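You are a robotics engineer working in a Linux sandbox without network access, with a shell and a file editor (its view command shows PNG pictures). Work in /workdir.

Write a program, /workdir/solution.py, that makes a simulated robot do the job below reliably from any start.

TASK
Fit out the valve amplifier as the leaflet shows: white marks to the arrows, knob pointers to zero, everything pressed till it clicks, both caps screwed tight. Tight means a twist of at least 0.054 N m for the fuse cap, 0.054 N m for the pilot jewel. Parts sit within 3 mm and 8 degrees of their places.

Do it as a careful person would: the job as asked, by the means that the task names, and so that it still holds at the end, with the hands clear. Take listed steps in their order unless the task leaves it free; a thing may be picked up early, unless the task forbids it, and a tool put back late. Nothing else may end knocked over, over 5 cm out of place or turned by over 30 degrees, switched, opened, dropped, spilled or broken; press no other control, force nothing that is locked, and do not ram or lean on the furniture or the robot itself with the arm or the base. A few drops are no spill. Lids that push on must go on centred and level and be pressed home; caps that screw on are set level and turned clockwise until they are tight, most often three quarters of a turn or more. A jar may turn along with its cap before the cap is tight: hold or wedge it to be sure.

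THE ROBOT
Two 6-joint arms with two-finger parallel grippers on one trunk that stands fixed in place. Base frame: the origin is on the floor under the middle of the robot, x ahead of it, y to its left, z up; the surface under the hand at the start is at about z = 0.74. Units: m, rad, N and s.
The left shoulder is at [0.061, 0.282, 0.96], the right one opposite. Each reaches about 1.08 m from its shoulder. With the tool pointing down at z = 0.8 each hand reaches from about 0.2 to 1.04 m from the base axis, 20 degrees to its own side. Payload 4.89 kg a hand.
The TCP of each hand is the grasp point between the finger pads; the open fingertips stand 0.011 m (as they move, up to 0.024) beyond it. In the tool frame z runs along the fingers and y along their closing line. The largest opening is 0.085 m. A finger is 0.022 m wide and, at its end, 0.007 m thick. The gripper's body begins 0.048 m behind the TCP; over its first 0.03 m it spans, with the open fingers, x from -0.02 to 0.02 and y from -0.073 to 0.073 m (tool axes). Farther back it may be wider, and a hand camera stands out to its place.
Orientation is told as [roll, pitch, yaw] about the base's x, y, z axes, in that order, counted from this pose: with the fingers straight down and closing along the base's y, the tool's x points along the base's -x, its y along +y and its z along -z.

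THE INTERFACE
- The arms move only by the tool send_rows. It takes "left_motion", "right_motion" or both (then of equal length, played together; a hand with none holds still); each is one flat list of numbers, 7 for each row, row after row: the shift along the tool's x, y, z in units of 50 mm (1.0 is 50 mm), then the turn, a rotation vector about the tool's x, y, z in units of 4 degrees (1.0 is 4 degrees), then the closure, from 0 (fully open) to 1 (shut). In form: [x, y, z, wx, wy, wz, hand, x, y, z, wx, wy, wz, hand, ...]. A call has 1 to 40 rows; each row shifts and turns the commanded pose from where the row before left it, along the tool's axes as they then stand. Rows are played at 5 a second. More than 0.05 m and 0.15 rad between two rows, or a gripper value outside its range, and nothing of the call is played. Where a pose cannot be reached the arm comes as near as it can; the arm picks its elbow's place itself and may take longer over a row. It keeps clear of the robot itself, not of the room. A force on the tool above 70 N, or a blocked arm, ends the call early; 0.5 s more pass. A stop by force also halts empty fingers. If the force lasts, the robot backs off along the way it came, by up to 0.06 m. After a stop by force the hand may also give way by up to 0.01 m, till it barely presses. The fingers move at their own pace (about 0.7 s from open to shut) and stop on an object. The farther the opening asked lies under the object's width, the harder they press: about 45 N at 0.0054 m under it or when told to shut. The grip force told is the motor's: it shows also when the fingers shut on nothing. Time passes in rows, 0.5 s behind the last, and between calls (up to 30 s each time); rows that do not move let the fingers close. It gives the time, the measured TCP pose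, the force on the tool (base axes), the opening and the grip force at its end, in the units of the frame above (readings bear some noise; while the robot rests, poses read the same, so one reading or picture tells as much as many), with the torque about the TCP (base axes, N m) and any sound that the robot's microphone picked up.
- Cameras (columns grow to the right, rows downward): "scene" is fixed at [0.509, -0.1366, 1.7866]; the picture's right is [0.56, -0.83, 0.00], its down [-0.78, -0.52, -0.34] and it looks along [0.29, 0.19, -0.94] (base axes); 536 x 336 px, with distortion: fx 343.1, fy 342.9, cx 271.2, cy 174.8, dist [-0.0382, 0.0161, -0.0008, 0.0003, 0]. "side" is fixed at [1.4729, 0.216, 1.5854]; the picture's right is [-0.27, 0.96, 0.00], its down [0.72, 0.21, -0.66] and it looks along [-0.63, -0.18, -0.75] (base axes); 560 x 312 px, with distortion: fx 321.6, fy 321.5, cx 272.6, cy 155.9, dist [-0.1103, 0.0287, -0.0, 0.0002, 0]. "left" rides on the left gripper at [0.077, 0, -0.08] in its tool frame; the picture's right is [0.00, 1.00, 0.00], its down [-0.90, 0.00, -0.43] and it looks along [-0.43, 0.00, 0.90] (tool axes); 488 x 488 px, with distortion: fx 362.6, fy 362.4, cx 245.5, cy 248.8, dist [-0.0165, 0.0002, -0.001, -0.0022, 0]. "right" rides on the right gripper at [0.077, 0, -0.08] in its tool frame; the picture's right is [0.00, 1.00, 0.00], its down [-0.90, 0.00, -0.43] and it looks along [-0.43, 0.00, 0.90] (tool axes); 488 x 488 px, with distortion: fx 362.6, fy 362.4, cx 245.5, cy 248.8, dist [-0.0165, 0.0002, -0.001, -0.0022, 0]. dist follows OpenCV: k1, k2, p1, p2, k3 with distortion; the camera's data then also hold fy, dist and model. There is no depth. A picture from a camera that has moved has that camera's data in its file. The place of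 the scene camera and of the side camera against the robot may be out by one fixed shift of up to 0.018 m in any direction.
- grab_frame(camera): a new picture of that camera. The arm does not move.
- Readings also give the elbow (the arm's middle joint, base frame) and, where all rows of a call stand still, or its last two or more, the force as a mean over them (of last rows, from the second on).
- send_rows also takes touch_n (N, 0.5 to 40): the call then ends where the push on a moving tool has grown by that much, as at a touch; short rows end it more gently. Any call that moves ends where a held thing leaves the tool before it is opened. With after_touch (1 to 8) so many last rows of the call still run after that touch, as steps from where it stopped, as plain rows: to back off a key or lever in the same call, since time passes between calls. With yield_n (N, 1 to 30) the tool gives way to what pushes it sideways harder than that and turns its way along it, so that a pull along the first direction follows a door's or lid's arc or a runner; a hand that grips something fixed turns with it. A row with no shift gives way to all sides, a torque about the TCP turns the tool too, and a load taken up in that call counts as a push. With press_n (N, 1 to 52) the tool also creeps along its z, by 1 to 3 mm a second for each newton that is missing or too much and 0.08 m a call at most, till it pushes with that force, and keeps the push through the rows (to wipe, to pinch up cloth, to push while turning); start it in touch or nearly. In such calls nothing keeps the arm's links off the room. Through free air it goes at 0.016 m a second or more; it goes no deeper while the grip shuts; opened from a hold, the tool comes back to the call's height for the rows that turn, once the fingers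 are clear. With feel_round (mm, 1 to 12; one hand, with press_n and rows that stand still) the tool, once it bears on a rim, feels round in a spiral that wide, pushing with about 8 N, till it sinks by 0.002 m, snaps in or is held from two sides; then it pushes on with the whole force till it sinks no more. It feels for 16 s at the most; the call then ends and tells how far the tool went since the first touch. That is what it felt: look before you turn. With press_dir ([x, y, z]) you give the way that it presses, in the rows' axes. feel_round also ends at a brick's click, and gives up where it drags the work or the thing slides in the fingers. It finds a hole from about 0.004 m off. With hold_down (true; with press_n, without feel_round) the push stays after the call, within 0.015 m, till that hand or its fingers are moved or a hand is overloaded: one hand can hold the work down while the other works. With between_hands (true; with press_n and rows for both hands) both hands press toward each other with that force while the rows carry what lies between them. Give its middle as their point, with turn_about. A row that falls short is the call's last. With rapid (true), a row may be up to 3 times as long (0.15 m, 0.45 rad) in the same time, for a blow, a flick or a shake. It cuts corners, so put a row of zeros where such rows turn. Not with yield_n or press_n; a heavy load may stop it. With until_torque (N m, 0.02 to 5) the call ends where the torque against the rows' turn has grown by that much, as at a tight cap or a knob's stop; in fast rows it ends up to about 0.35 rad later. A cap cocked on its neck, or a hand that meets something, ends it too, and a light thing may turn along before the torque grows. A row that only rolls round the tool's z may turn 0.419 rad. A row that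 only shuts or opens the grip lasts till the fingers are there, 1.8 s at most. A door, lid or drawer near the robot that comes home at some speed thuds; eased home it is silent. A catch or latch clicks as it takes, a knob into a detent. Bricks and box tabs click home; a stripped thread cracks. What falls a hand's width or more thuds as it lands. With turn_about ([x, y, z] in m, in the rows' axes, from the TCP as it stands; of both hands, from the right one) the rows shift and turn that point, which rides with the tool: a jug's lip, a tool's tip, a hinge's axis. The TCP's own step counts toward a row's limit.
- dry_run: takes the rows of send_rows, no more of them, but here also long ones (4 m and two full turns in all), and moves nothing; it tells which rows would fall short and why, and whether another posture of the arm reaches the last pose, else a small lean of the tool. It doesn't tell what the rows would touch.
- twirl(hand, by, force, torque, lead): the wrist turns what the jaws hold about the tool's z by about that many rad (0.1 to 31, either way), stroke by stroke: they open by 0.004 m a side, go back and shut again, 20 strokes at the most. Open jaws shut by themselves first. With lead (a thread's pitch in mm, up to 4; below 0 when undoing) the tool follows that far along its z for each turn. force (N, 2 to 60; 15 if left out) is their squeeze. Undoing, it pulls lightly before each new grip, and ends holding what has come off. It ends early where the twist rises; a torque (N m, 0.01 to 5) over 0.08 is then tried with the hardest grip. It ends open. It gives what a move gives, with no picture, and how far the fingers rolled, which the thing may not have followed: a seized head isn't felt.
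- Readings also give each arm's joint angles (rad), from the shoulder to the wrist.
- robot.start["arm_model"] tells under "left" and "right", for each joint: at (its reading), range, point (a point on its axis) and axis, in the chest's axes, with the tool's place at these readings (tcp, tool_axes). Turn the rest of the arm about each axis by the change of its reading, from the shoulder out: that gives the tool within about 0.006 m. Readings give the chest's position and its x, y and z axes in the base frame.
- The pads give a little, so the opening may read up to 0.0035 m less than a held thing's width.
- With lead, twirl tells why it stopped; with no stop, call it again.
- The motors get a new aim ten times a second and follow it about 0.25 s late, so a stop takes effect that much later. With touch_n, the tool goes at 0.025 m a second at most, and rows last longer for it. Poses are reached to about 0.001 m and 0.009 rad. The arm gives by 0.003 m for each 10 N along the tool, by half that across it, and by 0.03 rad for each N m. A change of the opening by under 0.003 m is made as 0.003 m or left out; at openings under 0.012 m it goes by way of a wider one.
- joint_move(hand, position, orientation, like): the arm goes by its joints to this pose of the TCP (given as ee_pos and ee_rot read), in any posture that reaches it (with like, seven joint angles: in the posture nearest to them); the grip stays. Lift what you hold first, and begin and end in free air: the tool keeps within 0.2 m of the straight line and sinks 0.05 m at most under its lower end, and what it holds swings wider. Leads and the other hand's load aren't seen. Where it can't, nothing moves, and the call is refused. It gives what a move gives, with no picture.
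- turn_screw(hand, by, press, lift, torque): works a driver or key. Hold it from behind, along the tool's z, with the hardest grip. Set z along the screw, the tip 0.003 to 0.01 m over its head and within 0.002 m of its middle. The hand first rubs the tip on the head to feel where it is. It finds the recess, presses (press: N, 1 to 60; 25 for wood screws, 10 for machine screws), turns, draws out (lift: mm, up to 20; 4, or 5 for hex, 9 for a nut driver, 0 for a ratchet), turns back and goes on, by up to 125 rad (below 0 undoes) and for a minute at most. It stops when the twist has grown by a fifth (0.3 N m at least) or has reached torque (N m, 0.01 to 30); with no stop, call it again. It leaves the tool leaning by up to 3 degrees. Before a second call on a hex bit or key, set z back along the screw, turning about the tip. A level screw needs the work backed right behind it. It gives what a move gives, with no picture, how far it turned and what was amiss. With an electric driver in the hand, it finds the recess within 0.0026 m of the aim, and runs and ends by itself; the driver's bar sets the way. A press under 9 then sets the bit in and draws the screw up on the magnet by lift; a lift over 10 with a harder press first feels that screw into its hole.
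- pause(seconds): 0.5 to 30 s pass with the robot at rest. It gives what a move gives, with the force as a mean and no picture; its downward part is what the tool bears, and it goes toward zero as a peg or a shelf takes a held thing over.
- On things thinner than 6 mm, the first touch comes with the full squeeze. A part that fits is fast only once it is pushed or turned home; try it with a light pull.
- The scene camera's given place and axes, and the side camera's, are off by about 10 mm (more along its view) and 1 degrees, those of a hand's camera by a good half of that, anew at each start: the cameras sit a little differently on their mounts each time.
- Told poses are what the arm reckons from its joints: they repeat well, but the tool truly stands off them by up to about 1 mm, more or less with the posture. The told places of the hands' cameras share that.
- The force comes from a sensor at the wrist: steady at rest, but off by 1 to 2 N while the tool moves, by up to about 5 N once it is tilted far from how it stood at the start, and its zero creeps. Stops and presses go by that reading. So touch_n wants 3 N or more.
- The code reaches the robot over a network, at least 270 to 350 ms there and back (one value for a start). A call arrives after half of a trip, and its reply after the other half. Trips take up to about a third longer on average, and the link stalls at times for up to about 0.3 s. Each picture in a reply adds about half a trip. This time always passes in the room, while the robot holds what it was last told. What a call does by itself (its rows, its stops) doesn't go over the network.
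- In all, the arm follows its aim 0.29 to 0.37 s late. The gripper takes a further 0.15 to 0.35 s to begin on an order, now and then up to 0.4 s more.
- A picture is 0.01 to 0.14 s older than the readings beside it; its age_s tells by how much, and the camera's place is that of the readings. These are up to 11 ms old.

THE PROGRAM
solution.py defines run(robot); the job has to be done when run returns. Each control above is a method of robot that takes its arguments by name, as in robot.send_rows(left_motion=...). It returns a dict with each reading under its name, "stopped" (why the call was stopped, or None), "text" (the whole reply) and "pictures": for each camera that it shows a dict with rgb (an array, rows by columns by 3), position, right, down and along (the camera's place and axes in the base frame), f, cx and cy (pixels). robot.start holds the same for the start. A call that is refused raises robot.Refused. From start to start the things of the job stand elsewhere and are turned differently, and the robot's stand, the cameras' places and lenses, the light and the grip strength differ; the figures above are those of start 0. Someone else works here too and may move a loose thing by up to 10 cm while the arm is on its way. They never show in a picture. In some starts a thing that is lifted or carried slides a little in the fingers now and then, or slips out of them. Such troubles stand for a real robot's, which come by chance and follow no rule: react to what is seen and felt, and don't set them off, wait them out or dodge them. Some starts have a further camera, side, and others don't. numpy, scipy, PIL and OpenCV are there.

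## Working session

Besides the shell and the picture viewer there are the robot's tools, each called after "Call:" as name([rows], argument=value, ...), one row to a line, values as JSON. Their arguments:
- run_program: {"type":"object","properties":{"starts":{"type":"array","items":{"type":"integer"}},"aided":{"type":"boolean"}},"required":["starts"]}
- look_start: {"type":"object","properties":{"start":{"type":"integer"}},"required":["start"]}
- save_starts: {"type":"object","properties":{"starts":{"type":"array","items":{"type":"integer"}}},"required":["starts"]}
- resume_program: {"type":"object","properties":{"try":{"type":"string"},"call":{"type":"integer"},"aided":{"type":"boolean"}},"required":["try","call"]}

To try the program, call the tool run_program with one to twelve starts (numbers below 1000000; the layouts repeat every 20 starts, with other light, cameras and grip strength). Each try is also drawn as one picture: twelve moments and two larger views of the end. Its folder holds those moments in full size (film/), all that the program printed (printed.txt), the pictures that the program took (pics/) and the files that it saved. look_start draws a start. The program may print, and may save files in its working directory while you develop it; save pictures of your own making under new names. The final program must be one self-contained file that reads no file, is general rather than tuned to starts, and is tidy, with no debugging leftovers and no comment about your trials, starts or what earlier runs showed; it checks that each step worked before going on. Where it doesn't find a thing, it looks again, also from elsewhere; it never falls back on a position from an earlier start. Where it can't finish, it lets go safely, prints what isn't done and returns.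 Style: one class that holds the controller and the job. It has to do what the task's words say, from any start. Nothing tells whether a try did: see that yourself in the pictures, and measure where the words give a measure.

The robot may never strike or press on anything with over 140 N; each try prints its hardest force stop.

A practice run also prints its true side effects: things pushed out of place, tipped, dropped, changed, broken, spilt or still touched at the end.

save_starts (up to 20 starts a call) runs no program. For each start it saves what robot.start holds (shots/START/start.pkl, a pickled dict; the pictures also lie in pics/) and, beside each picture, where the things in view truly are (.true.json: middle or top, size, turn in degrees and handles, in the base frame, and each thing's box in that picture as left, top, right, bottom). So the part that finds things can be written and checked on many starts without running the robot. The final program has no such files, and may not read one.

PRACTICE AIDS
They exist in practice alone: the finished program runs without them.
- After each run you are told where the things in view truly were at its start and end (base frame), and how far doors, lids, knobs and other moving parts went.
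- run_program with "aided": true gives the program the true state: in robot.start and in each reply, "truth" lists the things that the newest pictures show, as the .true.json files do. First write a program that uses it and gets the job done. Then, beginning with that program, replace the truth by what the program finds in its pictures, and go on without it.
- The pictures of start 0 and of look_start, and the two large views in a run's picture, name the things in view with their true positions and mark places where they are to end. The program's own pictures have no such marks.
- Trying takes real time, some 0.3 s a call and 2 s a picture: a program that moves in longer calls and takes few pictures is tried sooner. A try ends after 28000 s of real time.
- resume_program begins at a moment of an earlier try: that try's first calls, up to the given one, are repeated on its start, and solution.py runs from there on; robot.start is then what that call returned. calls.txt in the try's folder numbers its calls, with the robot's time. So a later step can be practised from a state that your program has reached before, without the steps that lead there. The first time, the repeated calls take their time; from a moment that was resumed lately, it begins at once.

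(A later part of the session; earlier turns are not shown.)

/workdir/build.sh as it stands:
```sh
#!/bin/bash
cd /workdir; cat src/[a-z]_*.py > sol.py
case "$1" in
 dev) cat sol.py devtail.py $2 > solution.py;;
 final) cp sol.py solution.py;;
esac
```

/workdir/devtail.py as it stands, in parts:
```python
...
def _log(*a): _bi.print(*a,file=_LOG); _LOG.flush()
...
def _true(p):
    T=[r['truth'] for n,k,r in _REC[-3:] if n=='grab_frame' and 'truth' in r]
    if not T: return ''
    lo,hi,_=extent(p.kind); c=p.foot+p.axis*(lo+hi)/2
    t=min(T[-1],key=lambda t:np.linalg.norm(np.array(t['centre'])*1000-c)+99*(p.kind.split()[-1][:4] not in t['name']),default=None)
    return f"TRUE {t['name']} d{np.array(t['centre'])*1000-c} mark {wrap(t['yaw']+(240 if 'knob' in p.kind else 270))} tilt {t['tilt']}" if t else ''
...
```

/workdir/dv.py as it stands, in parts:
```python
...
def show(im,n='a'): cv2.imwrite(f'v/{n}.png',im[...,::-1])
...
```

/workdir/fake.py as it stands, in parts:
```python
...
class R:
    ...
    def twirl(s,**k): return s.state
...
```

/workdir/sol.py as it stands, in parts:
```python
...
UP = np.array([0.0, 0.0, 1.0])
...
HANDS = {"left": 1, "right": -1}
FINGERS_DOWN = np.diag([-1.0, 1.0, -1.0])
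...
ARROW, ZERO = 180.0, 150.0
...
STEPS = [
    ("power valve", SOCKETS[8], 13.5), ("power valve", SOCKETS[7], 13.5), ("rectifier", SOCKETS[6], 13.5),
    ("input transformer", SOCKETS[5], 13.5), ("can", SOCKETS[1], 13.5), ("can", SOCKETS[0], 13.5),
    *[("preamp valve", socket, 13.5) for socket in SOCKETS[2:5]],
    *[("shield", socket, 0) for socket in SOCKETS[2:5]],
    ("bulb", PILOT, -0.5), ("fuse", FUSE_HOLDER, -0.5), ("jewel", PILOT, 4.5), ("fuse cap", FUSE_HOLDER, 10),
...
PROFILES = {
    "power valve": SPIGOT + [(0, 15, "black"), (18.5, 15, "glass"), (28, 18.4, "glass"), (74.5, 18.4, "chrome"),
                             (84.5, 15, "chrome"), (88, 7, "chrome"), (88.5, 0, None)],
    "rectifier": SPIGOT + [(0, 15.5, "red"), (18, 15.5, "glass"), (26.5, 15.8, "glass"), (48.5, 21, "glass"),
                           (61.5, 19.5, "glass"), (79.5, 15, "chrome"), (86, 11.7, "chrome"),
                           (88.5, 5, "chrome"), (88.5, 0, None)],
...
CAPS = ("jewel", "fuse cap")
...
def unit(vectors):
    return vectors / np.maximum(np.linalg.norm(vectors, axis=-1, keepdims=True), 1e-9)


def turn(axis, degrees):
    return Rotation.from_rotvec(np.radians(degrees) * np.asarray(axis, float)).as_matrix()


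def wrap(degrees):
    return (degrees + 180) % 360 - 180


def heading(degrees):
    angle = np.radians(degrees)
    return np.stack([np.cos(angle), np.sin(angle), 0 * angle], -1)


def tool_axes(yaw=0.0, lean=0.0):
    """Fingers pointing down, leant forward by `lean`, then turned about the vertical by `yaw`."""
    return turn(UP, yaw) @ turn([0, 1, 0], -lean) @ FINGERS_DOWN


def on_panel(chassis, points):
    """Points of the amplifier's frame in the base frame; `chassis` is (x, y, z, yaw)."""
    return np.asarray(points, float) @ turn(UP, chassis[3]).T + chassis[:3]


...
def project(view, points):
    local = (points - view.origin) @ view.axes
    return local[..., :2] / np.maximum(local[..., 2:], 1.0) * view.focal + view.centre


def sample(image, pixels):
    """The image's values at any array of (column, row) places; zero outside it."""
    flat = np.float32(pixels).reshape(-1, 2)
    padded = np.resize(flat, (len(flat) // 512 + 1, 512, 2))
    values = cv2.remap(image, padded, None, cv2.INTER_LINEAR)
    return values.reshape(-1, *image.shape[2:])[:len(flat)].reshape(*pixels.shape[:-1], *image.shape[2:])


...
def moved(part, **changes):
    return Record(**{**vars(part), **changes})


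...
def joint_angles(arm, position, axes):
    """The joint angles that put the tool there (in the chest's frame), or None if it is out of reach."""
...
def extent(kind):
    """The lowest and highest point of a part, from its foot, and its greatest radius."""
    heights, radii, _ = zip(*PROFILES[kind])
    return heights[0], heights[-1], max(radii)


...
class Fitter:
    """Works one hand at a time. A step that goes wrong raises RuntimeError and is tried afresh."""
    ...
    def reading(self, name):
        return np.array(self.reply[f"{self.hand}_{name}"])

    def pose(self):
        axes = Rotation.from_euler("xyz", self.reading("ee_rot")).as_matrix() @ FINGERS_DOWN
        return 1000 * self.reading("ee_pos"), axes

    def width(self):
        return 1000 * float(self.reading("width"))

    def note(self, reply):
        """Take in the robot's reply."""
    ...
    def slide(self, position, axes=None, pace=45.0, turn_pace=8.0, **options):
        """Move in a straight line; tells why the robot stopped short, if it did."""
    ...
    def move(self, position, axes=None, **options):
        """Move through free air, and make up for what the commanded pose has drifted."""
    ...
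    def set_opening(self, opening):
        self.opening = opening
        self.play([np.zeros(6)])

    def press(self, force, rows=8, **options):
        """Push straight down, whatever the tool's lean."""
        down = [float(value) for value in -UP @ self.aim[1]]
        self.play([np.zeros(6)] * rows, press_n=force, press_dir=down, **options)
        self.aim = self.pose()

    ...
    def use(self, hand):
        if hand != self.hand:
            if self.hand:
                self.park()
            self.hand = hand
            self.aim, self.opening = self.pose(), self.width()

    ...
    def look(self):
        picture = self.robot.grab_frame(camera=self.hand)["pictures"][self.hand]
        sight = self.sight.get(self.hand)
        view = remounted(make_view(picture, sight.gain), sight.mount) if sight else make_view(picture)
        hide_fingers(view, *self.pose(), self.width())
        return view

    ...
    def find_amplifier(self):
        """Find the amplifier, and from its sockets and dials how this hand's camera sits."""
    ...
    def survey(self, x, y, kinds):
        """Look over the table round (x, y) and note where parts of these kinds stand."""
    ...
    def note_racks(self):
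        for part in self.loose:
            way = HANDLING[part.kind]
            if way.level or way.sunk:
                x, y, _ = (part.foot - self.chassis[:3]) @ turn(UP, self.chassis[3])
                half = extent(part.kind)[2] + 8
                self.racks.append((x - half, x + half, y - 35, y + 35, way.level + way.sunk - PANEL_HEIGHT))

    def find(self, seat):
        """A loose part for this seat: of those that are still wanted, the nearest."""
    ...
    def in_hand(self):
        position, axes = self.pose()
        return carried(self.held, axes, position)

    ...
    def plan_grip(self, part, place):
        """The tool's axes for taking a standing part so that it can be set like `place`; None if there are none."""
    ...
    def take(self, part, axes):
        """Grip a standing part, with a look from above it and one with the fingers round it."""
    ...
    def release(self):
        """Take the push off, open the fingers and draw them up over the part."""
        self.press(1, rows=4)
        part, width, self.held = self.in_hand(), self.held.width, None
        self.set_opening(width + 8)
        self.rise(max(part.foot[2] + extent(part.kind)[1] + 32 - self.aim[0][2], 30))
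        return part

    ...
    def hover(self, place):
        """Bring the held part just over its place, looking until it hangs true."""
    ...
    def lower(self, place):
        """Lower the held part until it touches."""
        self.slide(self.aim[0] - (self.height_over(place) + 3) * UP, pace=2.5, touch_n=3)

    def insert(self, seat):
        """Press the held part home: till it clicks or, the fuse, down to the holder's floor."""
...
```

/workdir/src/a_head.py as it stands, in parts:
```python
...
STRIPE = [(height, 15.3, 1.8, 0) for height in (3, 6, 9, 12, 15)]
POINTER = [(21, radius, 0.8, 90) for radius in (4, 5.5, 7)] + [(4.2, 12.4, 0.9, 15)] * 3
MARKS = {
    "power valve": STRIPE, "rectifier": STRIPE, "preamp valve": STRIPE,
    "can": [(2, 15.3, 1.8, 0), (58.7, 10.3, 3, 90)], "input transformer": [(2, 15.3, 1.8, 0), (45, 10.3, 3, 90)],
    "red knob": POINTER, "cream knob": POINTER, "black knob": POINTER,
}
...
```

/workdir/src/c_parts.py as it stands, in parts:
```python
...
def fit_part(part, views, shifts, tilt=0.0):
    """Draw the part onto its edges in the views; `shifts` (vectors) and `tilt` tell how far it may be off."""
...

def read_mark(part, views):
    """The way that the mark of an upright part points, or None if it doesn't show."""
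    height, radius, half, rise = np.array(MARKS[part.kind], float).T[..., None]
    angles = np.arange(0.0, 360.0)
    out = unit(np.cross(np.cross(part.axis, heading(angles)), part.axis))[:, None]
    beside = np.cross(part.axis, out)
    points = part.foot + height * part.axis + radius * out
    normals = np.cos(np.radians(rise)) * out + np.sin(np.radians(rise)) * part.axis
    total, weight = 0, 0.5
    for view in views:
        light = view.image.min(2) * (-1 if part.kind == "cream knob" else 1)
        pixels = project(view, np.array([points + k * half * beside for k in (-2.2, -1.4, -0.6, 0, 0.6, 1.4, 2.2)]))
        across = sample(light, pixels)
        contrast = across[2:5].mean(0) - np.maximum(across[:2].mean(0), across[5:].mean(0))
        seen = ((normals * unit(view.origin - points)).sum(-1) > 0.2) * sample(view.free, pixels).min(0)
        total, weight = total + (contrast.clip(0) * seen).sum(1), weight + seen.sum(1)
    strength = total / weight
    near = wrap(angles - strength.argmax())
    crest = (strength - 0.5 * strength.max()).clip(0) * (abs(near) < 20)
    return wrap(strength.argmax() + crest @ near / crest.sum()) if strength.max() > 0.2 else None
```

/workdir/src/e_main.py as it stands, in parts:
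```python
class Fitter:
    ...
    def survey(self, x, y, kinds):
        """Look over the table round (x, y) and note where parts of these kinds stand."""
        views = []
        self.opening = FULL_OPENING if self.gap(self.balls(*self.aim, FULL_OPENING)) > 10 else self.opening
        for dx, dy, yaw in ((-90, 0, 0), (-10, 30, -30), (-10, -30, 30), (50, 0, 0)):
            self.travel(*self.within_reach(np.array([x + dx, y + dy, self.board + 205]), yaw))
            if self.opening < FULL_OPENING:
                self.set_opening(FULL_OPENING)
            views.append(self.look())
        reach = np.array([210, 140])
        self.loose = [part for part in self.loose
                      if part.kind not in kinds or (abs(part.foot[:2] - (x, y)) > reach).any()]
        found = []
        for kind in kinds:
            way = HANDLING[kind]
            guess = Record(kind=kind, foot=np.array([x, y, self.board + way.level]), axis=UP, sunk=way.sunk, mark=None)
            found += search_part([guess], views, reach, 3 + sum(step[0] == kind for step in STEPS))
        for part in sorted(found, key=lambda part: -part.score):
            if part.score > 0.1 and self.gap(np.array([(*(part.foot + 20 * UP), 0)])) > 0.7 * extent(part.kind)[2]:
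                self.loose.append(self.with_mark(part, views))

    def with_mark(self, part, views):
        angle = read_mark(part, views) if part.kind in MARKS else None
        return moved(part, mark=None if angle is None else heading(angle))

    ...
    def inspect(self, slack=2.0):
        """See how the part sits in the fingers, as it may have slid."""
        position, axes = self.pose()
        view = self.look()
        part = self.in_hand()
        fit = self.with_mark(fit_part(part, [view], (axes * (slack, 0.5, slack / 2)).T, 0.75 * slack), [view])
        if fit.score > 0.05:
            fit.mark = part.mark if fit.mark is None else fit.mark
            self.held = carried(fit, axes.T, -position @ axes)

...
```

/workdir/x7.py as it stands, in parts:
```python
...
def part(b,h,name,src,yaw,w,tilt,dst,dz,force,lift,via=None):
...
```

```bash
cd /workdir && python - <<'E'
import re
def sub(f,a,b):
    s=open(f).read(); assert s.count(a)==1,(f,a,s.count(a)); open(f,'w').write(s.replace(a,b))
sub('src/a_head.py',"POINTER = [(21, radius, 0.8, 90) for radius in (4, 5.5, 7)] + [(4.2, 12.4, 0.9, 15)] * 3","POINTER = [(21, radius, 0.9, 90) for radius in (2, 3.4, 4.8, 6.2, 7.6, 9)]")
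s=open('src/c_parts.py').read()
s=s[:s.index('def read_mark')]+'''def read_mark(part, views):
    """The way that the mark of an upright part points, or None if it doesn't show.

    A pointer is read by the run of its line, which may lie a little to either side.
    """
    height, radius, half, rise = np.array(MARKS[part.kind], float).T[..., None]
    angles = np.arange(0.0, 360.0)
    out = unit(np.cross(np.cross(part.axis, heading(angles)), part.axis))[:, None]
    beside = np.cross(part.axis, out)
    play = np.linspace(-1.8, 1.8, 13) if MARKS[part.kind] is POINTER else [0]
    points = part.foot + height * part.axis + radius * out + np.multiply.outer(play, beside)
    normals = np.cos(np.radians(rise)) * out + np.sin(np.radians(rise)) * part.axis
    total, weight = 0, 0.5
    for view in views:
        light = view.image.min(2) * (-1 if part.kind == "cream knob" else 1)
        pixels = project(view, points + np.multiply.outer((-2.2, -1.4, -0.6, 0, 0.6, 1.4, 2.2), half * beside[None]))
        across = sample(light, pixels)
        contrast = across[2:5].mean(0) - np.maximum(across[:2].mean(0), across[5:].mean(0))
        seen = ((normals * unit(view.origin - points)).sum(-1) > 0.2) * sample(view.free, pixels).min(0)
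        total, weight = total + (contrast.clip(0) * seen).sum(2).max(0), weight + seen.sum(2).max(0)
    strength = total / weight
    near = wrap(angles - strength.argmax())
    crest = (strength - 0.6 * strength.max()).clip(0) * (abs(near) < 25)
    return wrap(strength.argmax() + crest @ near / crest.sum()) if strength.max() > 0.2 else None
'''
open('src/c_parts.py','w').write(s)
sub('src/e_main.py','''        fit = self.with_mark(fit_part(part, [view], (axes * (slack, 0.5, slack / 2)).T, 0.75 * slack), [view])
        if fit.score > 0.05:
''','''        across = np.cross(axes[:, 1], unit(part.foot + extent(part.kind)[1] / 2 * part.axis - view.origin))
        fit = self.with_mark(fit_part(part, [view], [slack * across, 0.3 * axes[:, 1]]), [view])
        if fit.score > 0.05:
''')
sub('src/e_main.py','part.score > 0.1 and','part.score > 0.13 and')
E
./build.sh; sed -n 1,60p t12.py
```

```text
from dv import *
import sol,sys
L=[('power valve',0,(925,265,765)),('power valve',11,(925,335,765)),('rectifier',22,(925,405,765)),('input transformer',33,(840,335,765)),('can',44,(840,265,765)),('can',55,(840,405,765)),
('preamp valve',66,(925,-225,765)),('preamp valve',77,(925,-295,765)),('shield',99,(840,-225,749)),('shield',110,(840,-295,749)),
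('bulb',132,(758,265,749)),('fuse',143,(758,335,749)),('jewel',154,(690,300,749)),('fuse cap',165,(690,370,749)),('red knob',176,(760,-365,749)),('cream knob',187,(760,-225,749)),('cream knob',198,(690,-260,749)),('black knob',209,(760,-295,749))]
def tru(v,p):
    c=[t for t in v.truth if np.linalg.norm(np.array(t['centre'][:2])*1000-p[:2])<8 and abs(t['centre'][2]*1000-p[2]-25)<40]
    return min(c,key=lambda t:abs(t['foot_top_z'][0]*1000-p[2])) if c else None
R={}
for s in map(int,sys.argv[1].split(',')):
  S=shots('011',s)
  for k,i,f in L:
    if i+10>=len(S) or not S[i][0].endswith('look-35') or not S[i+8][0].endswith('over') or S[i+8][0][:3]!=S[i][0][:3]: continue
    V=[view('011',s,i+j) for j in (0,1,2,3,8)]
    g=Record(kind=k,foot=np.array(f)-[0,0,.5],axis=UP,sunk=11 if k in('bulb','fuse') else 0)
    F=fit_part(g,V[:3],np.diag([2.5,2.5,1.5])); F1=fit_part(F,V[3:4],np.diag([1.5,1.5,.1]))
    t=tru(V[2],F.foot); off=240 if 'knob' in k else 270
    def err(p,VV,t):
        if k not in MARKS or t is None: return np.nan
        m=read_mark(p,VV); return 999 if m is None else wrap(m-t['yaw']-off)
    a,o=V[3],V[4]
    rel=a.tool.T@(F.foot-a.tcp); rel[1]=0
    H=Record(kind=k,foot=o.tcp+o.tool@rel,axis=o.tool@a.tool.T@UP,sunk=-99)
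    H1=fit_part(H,[o],np.diag([2,.7,1.0]),1.5); t2=tru(o,H.foot)
    hh=PROFILES[k][-1][0]+PROFILES[k][0][0]
    e2=(H1.foot+H1.axis*hh/2-np.array(t2['centre'])*1000-(F.foot-g.foot)) if t2 else np.full(3,np.nan)
    R.setdefault(k,[]).append(np.r_[F.score,F1.score,H1.score,F.foot-g.foot,(F1.foot-F.foot)[:2],H1.foot-H.foot,e2,err(F,V[:3],t),err(F1,V[3:4],t),err(H1,[o],t2)])
print('                  score x3 | look-true | at-look | held-pred | held-true | mark x3')
np.set_printoptions(precision=1,linewidth=200,formatter={'float':'{:5.1f}'.format})
import warnings; warnings.simplefilter('ignore')
for k,a in R.items():
    a=np.array(a); print(f'{k[:10]:10}','%.2f %.2f %.2f'%tuple(a[:,:3].min(0)),np.nanmean(a[:,3:],0)); print(' '*25,np.nanstd(a[:,3:],0))
```

```bash
cd /workdir && cat starts_key.py | cut -c1-300 | head; grep -n "KEY\|key" x7.py x8.py | head -5
```

```text
KEYS= {6651: 0, 5729: 1, 5222: 2, 5378: 3, 5819: 4, 5791: 5, 5465: 6, 5949: 7, 5834: 8, 5296: 9, 5470: 10, 5347: 11, 5397: 12, 5685: 13, 5264: 14, 6474: 15, 6291: 16, 5390: 17, 5387: 18, 5198: 19}
x7.py:7:    return min(c,key=lambda t:np.linalg.norm(np.array(t['centre'])-p)) if c else None
x8.py:45:    b=B(robot); v=KEYS[round(robot.start['left_ee_pos'][0]*1e4)]
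```

```bash
cd /workdir && cat > e1.py <<'E'

KEYS= {6651: 0, 5729: 1, 5222: 2, 5378: 3, 5819: 4, 5791: 5, 5465: 6, 5949: 7, 5834: 8, 5296: 9, 5470: 10, 5347: 11, 5397: 12, 5685: 13, 5264: 14, 6474: 15, 6291: 16, 5390: 17, 5387: 18, 5198: 19}
def _T(F,p): F.look(); _log('   ',_true(p))
def _work(F):
    v=KEYS[round(F.robot.start['left_ee_pos'][0]*1e4)]
    steps={0:[0,4],1:[16],2:[12,14,13,15],4:[6,9],5:[12,14,13,15],6:[16]}[v]
    for hand in HANDS: F.use(hand)
    hand='right' if v in(1,4,6) else 'left'
    F.use(hand); F.find_amplifier(); F.survey(*on_panel(F.chassis,(-30,320*HANDS[hand],0))[:2],PROFILES); F.note_racks()
    for i in steps:
        kind,place,height=STEPS[i]
        seat=Record(kind=kind,foot=on_panel(F.chassis,(*place,height)),axis=UP,sunk=0,yaw=0,mark=heading((ZERO+14 if 'knob' in kind else ARROW+8)) if kind in MARKS else None)
        part=F.find(seat); F.take(part,F.plan_grip(part,seat)); F.rise(25)
        if kind in CAPS:
            F.hover(seat); F.lower(seat); F.press(6,feel_round=2); F.press(3,rows=4); w=F.held.width; F.held=None
            for _ in range(3):
                F.note(F.robot.twirl(hand=F.hand,by=8,force=15,torque=0.07 if v==2 else 0.04,lead=1.5)); F.aim,F.opening=F.pose(),F.width()
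                if 'twist' in F.reply['text']: break
            _T(F,seat)
            F.move(F.aim[0],tool_axes(0)); F.note(F.robot.pause(seconds=1)); F.note(F.robot.pause(seconds=1))
            F.set_opening(0); F.note(F.robot.pause(seconds=1))
            for k in range(22):
                F.slide(F.aim[0],turn(UP,-0.6)@F.aim[1])
                if F.reading('torque')[2]>0.25: break
            F.note(F.robot.pause(seconds=1)); _T(F,seat)
            F.set_opening(w+8); F.note(F.robot.pause(seconds=1)); _T(F,seat); F.rise(35); F.fitted.append(seat); continue
        F.insert(seat); _T(F,seat)
        if kind in MARKS:
            for k in range(6):
                p=F.in_hand(); R=turn(UP,-2); F.slide(p.foot+R@(F.aim[0]-p.foot),R@F.aim[1])
                if k%2: _T(F,seat)
                if abs(F.reading('torque')[2])>0.35: break
        if kind not in('bulb','fuse'):
            F.aim=F.pose(); F.slide(F.aim[0]+20*UP,pace=1.5,touch_n=30 if v!=6 else 15); _T(F,seat)
            if not F.reply['stopped']: F.insert(moved(seat,mark=None if seat.mark is None else heading(ZERO if 'knob' in kind else ARROW)))
        F.release(); _T(F,seat); F.fitted.append(seat)
    F.rise(80)
    for y,l in ((170,-55),(0,30),(-170,-60),(90,-60),(0,0)):
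        try:
            p=np.array([700,300*HANDS[hand],1000.]); A=tool_axes(y,l); q=joint_angles(F.arms[hand],F.chest[1]@(p-F.chest[0]),F.chest[1]@A); _log('JM',y,l,q)
            F.note(F.robot.joint_move(hand=hand,position=list(p/1000),orientation=list(Rotation.from_matrix(A@FINGERS_DOWN).as_euler('xyz')),**({} if q is None else dict(like=list(q)))))
            _log(F.reply[hand+'_joint angles']); F.aim=F.pose(); F.rise(-10)
        except Exception as e: _log('ERR',e)
Fitter.work=_work
E
./build.sh dev e1.py
```

```text
(no output)
```

Call:
run_program(starts=[0,1,2,4,5,6], aided=true)

```text
start 0: the program ran to its end; ended at 220 s after 127 calls; force stops 0; side effects: none; picture: runs/014_start0/film.png
truly, at the start (base frame, m): mains fuse middle [0.758, 0.335, 0.765], turned -90.0 degrees; rectifier valve middle [0.925, 0.405, 0.802], turned -75.0 degrees; power valve middle [0.925, 0.265, 0.802], turned -75.0 degrees; power valve middle [0.925, 0.335, 0.802], turned -89.0 degrees; can capacitor middle [0.84, 0.265, 0.787], turned -101.0 degrees; can capacitor middle [0.84, 0.405, 0.787], turned -112.0 degrees; input transformer middle [0.84, 0.335, 0.78], turned -96.0 degrees; preamp valve middle [0.925, -0.225, 0.791], turned -95.0 degrees; preamp valve middle [0.925, -0.295, 0.791], turned -113.0 degrees; preamp valve middle [0.925, -0.365, 0.791], turned -113.0 degrees; valve shield middle [0.84, -0.225, 0.791], turned -90.0 degrees; valve shield middle [0.84, -0.295, 0.791], turned -90.0 degrees; valve shield middle [0.84, -0.365, 0.791], turned -90.0 degrees; pilot bulb middle [0.758, 0.265, 0.763], turned -90.0 degrees; fuse cap middle [0.69, 0.37, 0.762], turned -90.0 degrees; pilot jewel middle [0.69, 0.3, 0.764],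 turned -90.0 degrees
truly, at the end (base frame, m): rectifier valve middle [0.925, 0.405, 0.802], turned -75.0 degrees; power valve middle [0.917, -0.05, 0.849], turned -90.0 degrees; power valve middle [0.925, 0.335, 0.802], turned -89.0 degrees; can capacitor middle [0.837, 0.11, 0.833], turned -91.0 degrees; can capacitor middle [0.84, 0.405, 0.787], turned -112.0 degrees; input transformer middle [0.84, 0.335, 0.78], turned -96.0 degrees; preamp valve middle [0.925, -0.225, 0.791], turned -95.0 degrees; preamp valve middle [0.925, -0.295, 0.791], turned -113.0 degrees; preamp valve middle [0.925, -0.365, 0.791], turned -113.0 degrees; valve shield middle [0.84, -0.225, 0.791], turned -90.0 degrees; valve shield middle [0.84, -0.295, 0.791], turned -90.0 degrees; valve shield middle [0.84, -0.365, 0.791], turned -90.0 degrees; fuse cap middle [0.69, 0.37, 0.762], turned -90.0 degrees; pilot jewel middle [0.69, 0.3, 0.764], turned -90.0 degrees; red pointer knob middle [0.76, -0.365, 0.759], turned -65.0 degrees; cream pointer knob middle [0.76, -0.225, 0.759], turned -82.0 degrees

start 1: the program ran to its end; ended at 148 s after 78 calls; force stops 0; side effects: none; picture: runs/014_start1/film.png
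truly, at the start (base frame, m): mains fuse middle [0.758, 0.335, 0.765], turned -90.0 degrees; rectifier valve middle [0.925, 0.405, 0.802], turned -75.0 degrees; power valve middle [0.925, 0.265, 0.802], turned -75.0 degrees; power valve middle [0.925, 0.335, 0.802], turned -89.0 degrees; can capacitor middle [0.84, 0.265, 0.787], turned -101.0 degrees; can capacitor middle [0.84, 0.405, 0.787], turned -112.0 degrees; input transformer middle [0.84, 0.335, 0.78], turned -96.0 degrees; preamp valve middle [0.925, -0.225, 0.791], turned -95.0 degrees; preamp valve middle [0.925, -0.295, 0.791], turned -113.0 degrees; preamp valve middle [0.925, -0.365, 0.791], turned -113.0 degrees; valve shield middle [0.84, -0.225, 0.791], turned -90.0 degrees; valve shield middle [0.84, -0.295, 0.791], turned -90.0 degrees; valve shield middle [0.84, -0.365, 0.791], turned -90.0 degrees; pilot bulb middle [0.758, 0.265, 0.763], turned -90.0 degrees; fuse cap middle [0.69, 0.37, 0.762], turned -90.0 degrees; pilot jewel middle [0.69, 0.3, 0.764], turned -90.0 degrees
truly, at the end (base frame, m): mains fuse middle [0.758, 0.335, 0.765], turned -90.0 degrees; rectifier valve middle [0.925, 0.405, 0.802], turned -75.0 degrees; power valve middle [0.925, 0.265, 0.802], turned -75.0 degrees; power valve middle [0.925, 0.335, 0.802], turned -89.0 degrees; can capacitor middle [0.84, 0.265, 0.787], turned -101.0 degrees; can capacitor middle [0.84, 0.405, 0.787], turned -112.0 degrees; input transformer middle [0.84, 0.335, 0.78], turned -96.0 degrees; preamp valve middle [0.925, -0.225, 0.791], turned -95.0 degrees; preamp valve middle [0.925, -0.295, 0.791], turned -113.0 degrees; preamp valve middle [0.925, -0.365, 0.791], turned -113.0 degrees; valve shield middle [0.84, -0.225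, 0.791], turned -90.0 degrees; valve shield middle [0.84, -0.295, 0.791], turned -90.0 degrees; valve shield middle [0.84, -0.365, 0.791], turned -90.0 degrees; pilot bulb middle [0.758, 0.265, 0.763], turned -90.0 degrees; fuse cap middle [0.69, 0.37, 0.762], turned -90.0 degrees; pilot jewel middle [0.69, 0.3, 0.764], turned -90.0 degrees

start 2: the program ran to its end; ended at 92 s after 53 calls; force stops 0; side effects: none; picture: runs/014_start2/film.png
truly, at the start (base frame, m): mains fuse middle [0.758, 0.335, 0.765], turned -90.0 degrees; rectifier valve middle [0.925, 0.405, 0.802], turned -75.0 degrees; power valve middle [0.925, 0.265, 0.802], turned -75.0 degrees; power valve middle [0.925, 0.335, 0.802], turned -89.0 degrees; can capacitor middle [0.84, 0.265, 0.787], turned -101.0 degrees; can capacitor middle [0.84, 0.405, 0.787], turned -112.0 degrees; input transformer middle [0.84, 0.335, 0.78], turned -96.0 degrees; preamp valve middle [0.925, -0.225, 0.791], turned -95.0 degrees; preamp valve middle [0.925, -0.295, 0.791], turned -113.0 degrees; preamp valve middle [0.925, -0.365, 0.791], turned -113.0 degrees; valve shield middle [0.84, -0.225, 0.791], turned -90.0 degrees; valve shield middle [0.84, -0.295, 0.791], turned -90.0 degrees; valve shield middle [0.84, -0.365, 0.791], turned -90.0 degrees; pilot bulb middle [0.758, 0.265, 0.763], turned -90.0 degrees; fuse cap middle [0.69, 0.37, 0.762], turned -90.0 degrees; pilot jewel middle [0.69, 0.3, 0.764], turned -90.0 degrees
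truly, at the end (base frame, m): mains fuse middle [0.758, 0.335, 0.765], turned -90.0 degrees; rectifier valve middle [0.925, 0.405, 0.802], turned -75.0 degrees; power valve middle [0.925, 0.265, 0.802], turned -75.0 degrees; power valve middle [0.925, 0.335, 0.802], turned -89.0 degrees; can capacitor middle [0.84, 0.265, 0.787], turned -101.0 degrees; can capacitor middle [0.84, 0.405, 0.787], turned -112.0 degrees; input transformer middle [0.84, 0.335, 0.78], turned -96.0 degrees; preamp valve middle [0.925, -0.225, 0.791], turned -95.0 degrees; preamp valve middle [0.925, -0.295, 0.791], turned -113.0 degrees; preamp valve middle [0.925, -0.365, 0.791], turned -113.0 degrees; valve shield middle [0.84, -0.225, 0.791], turned -90.0 degrees; valve shield middle [0.84, -0.295, 0.791], turned -90.0 degrees; valve shield middle [0.84, -0.365, 0.791], turned -90.0 degrees; fuse cap middle [0.69, 0.37, 0.762], turned -90.0 degrees; pilot jewel middle [0.671, 0.203, 0.764], turned -102.0 degrees; red pointer knob middle [0.76, -0.365, 0.759], turned -65.0 degrees
n run
    try: _F.work()
         ~~~~~~~^^
  File "solution.py", line 1070, in _work
    part=F.find(seat); F.take(part,F.plan_grip(part,seat)); F.rise(25)
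                       ~~~~~~^^^^^^^^^^^^^^^^^^^^^^^^^^^^^
  File "solution.py", line 1040, in g
    r=f(self,*a,**k)
  File "solution.py", line 841, in take
    self.check(part, views, 2.5)
    ~~~~~~~~~~^^^^^^^^^^^^^^^^^^
  File "solution.py", line 1040, in g
    r=f(self,*a,**k)
  File "solution.py", line 830, in check
    raise RuntimeError(f"the {part.kind} is no longer where it was")
RuntimeError: the jewel is no longer where it was

start 4: the program ran to its end; ended at 295 s after 133 calls; force stops 0; side effects: none; picture: runs/014_start4/film.png
truly, at the start (base frame, m): mains fuse middle [0.758, 0.335, 0.765], turned -90.0 degrees; rectifier valve middle [0.925, 0.405, 0.802], turned -75.0 degrees; power valve middle [0.925, 0.265, 0.802], turned -75.0 degrees; power valve middle [0.925, 0.335, 0.802], turned -89.0 degrees; can capacitor middle [0.84, 0.265, 0.787], turned -101.0 degrees; can capacitor middle [0.84, 0.405, 0.787], turned -112.0 degrees; input transformer middle [0.84, 0.335, 0.78], turned -96.0 degrees; preamp valve middle [0.925, -0.225, 0.791], turned -95.0 degrees; preamp valve middle [0.925, -0.295, 0.791], turned -113.0 degrees; preamp valve middle [0.925, -0.365, 0.791], turned -113.0 degrees; valve shield middle [0.84, -0.225, 0.791], turned -90.0 degrees; valve shield middle [0.84, -0.295, 0.791], turned -90.0 degrees; valve shield middle [0.84, -0.365, 0.791], turned -90.0 degrees; pilot bulb middle [0.758, 0.265, 0.763], turned -90.0 degrees; fuse cap middle [0.69, 0.37, 0.762], turned -90.0 degrees; pilot jewel middle [0.69, 0.3, 0.764], turned -90.0 degrees
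truly, at the end (base frame, m): mains fuse middle [0.758, 0.335, 0.765], turned -90.0 degrees; rectifier valve middle [0.925, 0.405, 0.802], turned -75.0 degrees; power valve middle [0.925, 0.265, 0.802], turned -75.0 degrees; power valve middle [0.925, 0.335, 0.802], turned -89.0 degrees; can capacitor middle [0.84, 0.265, 0.787], turned -101.0 degrees; can capacitor middle [0.84, 0.405, 0.787], turned -112.0 degrees; input transformer middle [0.84, 0.335, 0.78], turned -96.0 degrees; preamp valve middle [0.837, 0.05, 0.837], turned -76.0 degrees; preamp valve middle [0.925, -0.295, 0.791], turned -113.0 degrees; preamp valve middle [0.925, -0.365, 0.791], turned -113.0 degrees; valve shield middle [0.837, 0.05, 0.84], turned -92.0 degrees; valve shield middle [0.84, -0.295, 0.791], turned -90.0 degrees; valve shield middle [0.84, -0.365, 0.791], turned -90.0 degrees; pilot bulb middle [0.758, 0.265, 0.763], turned -90.0 degrees; fuse cap middle [0.69, 0.37, 0.762], turned -90.0 degrees; pilot jewel middle [0.69, 0.3, 0.764], turned -90.0 degrees

start 5: the program ran to its end; ended at 441 s after 192 calls; force stops 0; side effects: none; picture: runs/014_start5/film.png
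truly, at the start (base frame, m): mains fuse middle [0.758, 0.335, 0.765], turned -90.0 degrees; rectifier valve middle [0.925, 0.405, 0.802], turned -75.0 degrees; power valve middle [0.925, 0.265, 0.802], turned -75.0 degrees; power valve middle [0.925, 0.335, 0.802], turned -89.0 degrees; can capacitor middle [0.84, 0.265, 0.787], turned -101.0 degrees; can capacitor middle [0.84, 0.405, 0.787], turned -112.0 degrees; input transformer middle [0.84, 0.335, 0.78], turned -96.0 degrees; preamp valve middle [0.925, -0.225, 0.791], turned -95.0 degrees; preamp valve middle [0.925, -0.295, 0.791], turned -113.0 degrees; preamp valve middle [0.925, -0.365, 0.791], turned -113.0 degrees; valve shield middle [0.84, -0.225, 0.791], turned -90.0 degrees; valve shield middle [0.84, -0.295, 0.791], turned -90.0 degrees; valve shield middle [0.84, -0.365, 0.791], turned -90.0 degrees; pilot bulb middle [0.758, 0.265, 0.763], turned -90.0 degrees; fuse cap middle [0.69, 0.37, 0.762], turned -90.0 degrees; pilot jewel middle [0.69, 0.3, 0.764], turned -90.0 degrees
truly, at the end (base frame, m): rectifier valve middle [0.925, 0.405, 0.802], turned -75.0 degrees; power valve middle [0.925, 0.265, 0.802], turned -75.0 degrees; power valve middle [0.925, 0.335, 0.802], turned -89.0 degrees; can capacitor middle [0.84, 0.265, 0.787], turned -101.0 degrees; can capacitor middle [0.84, 0.405, 0.787], turned -112.0 degrees; input transformer middle [0.84, 0.335, 0.78], turned -96.0 degrees; preamp valve middle [0.925, -0.225, 0.791], turned -95.0 degrees; preamp valve middle [0.925, -0.295, 0.791], turned -113.0 degrees; preamp valve middle [0.925, -0.365, 0.791], turned -113.0 degrees; valve shield middle [0.84, -0.225, 0.791], turned -90.0 degrees; valve shield middle [0.84, -0.295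, 0.791], turned -90.0 degrees; valve shield middle [0.84, -0.365, 0.791], turned -90.0 degrees; fuse cap middle [0.769, 0.17, 0.821], turned -100.0 degrees; pilot jewel middle [0.769, 0.12, 0.817], turned -87.0 degrees; red pointer knob middle [0.76, -0.365, 0.759], turned -65.0 degrees; cream pointer knob middle [0.76, -0.225, 0.759], turned -82.0 degrees

start 6: the program ran to its end; ended at 134 s after 67 calls; force stops 0; side effects: none; picture: runs/014_start6/film.png
truly, at the start (base frame, m): mains fuse middle [0.758, 0.335, 0.765], turned -90.0 degrees; rectifier valve middle [0.925, 0.405, 0.802], turned -75.0 degrees; power valve middle [0.925, 0.265, 0.802], turned -75.0 degrees; power valve middle [0.925, 0.335, 0.802], turned -89.0 degrees; can capacitor middle [0.84, 0.265, 0.787], turned -101.0 degrees; can capacitor middle [0.84, 0.405, 0.787], turned -112.0 degrees; input transformer middle [0.84, 0.335, 0.78], turned -96.0 degrees; preamp valve middle [0.925, -0.225, 0.791], turned -95.0 degrees; preamp valve middle [0.925, -0.295, 0.791], turned -113.0 degrees; preamp valve middle [0.925, -0.365, 0.791], turned -113.0 degrees; valve shield middle [0.84, -0.225, 0.791], turned -90.0 degrees; valve shield middle [0.84, -0.295, 0.791], turned -90.0 degrees; valve shield middle [0.84, -0.365, 0.791], turned -90.0 degrees; pilot bulb middle [0.758, 0.265, 0.763], turned -90.0 degrees; fuse cap middle [0.69, 0.37, 0.762], turned -90.0 degrees; pilot jewel middle [0.69, 0.3, 0.764], turned -90.0 degrees
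truly, at the end (base frame, m): mains fuse middle [0.758, 0.335, 0.765], turned -90.0 degrees; rectifier valve middle [0.925, 0.405, 0.802], turned -75.0 degrees; power valve middle [0.925, 0.265, 0.802], turned -75.0 degrees; power valve middle [0.925, 0.335, 0.802], turned -89.0 degrees; can capacitor middle [0.84, 0.265, 0.787], turned -101.0 degrees; can capacitor middle [0.84, 0.405, 0.787], turned -112.0 degrees; input transformer middle [0.84, 0.335, 0.78], turned -96.0 degrees; preamp valve middle [0.925, -0.225, 0.791], turned -95.0 degrees; preamp valve middle [0.925, -0.295, 0.791], turned -113.0 degrees; preamp valve middle [0.925, -0.365, 0.791], turned -113.0 degrees; valve shield middle [0.84, -0.225, 0.791], turned -90.0 degrees; valve shield middle [0.84, -0.295, 0.791], turned -90.0 degrees; valve shield middle [0.84, -0.365, 0.791], turned -90.0 degrees; pilot bulb middle [0.758, 0.265, 0.763], turned -90.0 degrees; fuse cap middle [0.69, 0.37, 0.762], turned -90.0 degrees; pilot jewel middle [0.69, 0.3, 0.764], turned -90.0 degrees
```

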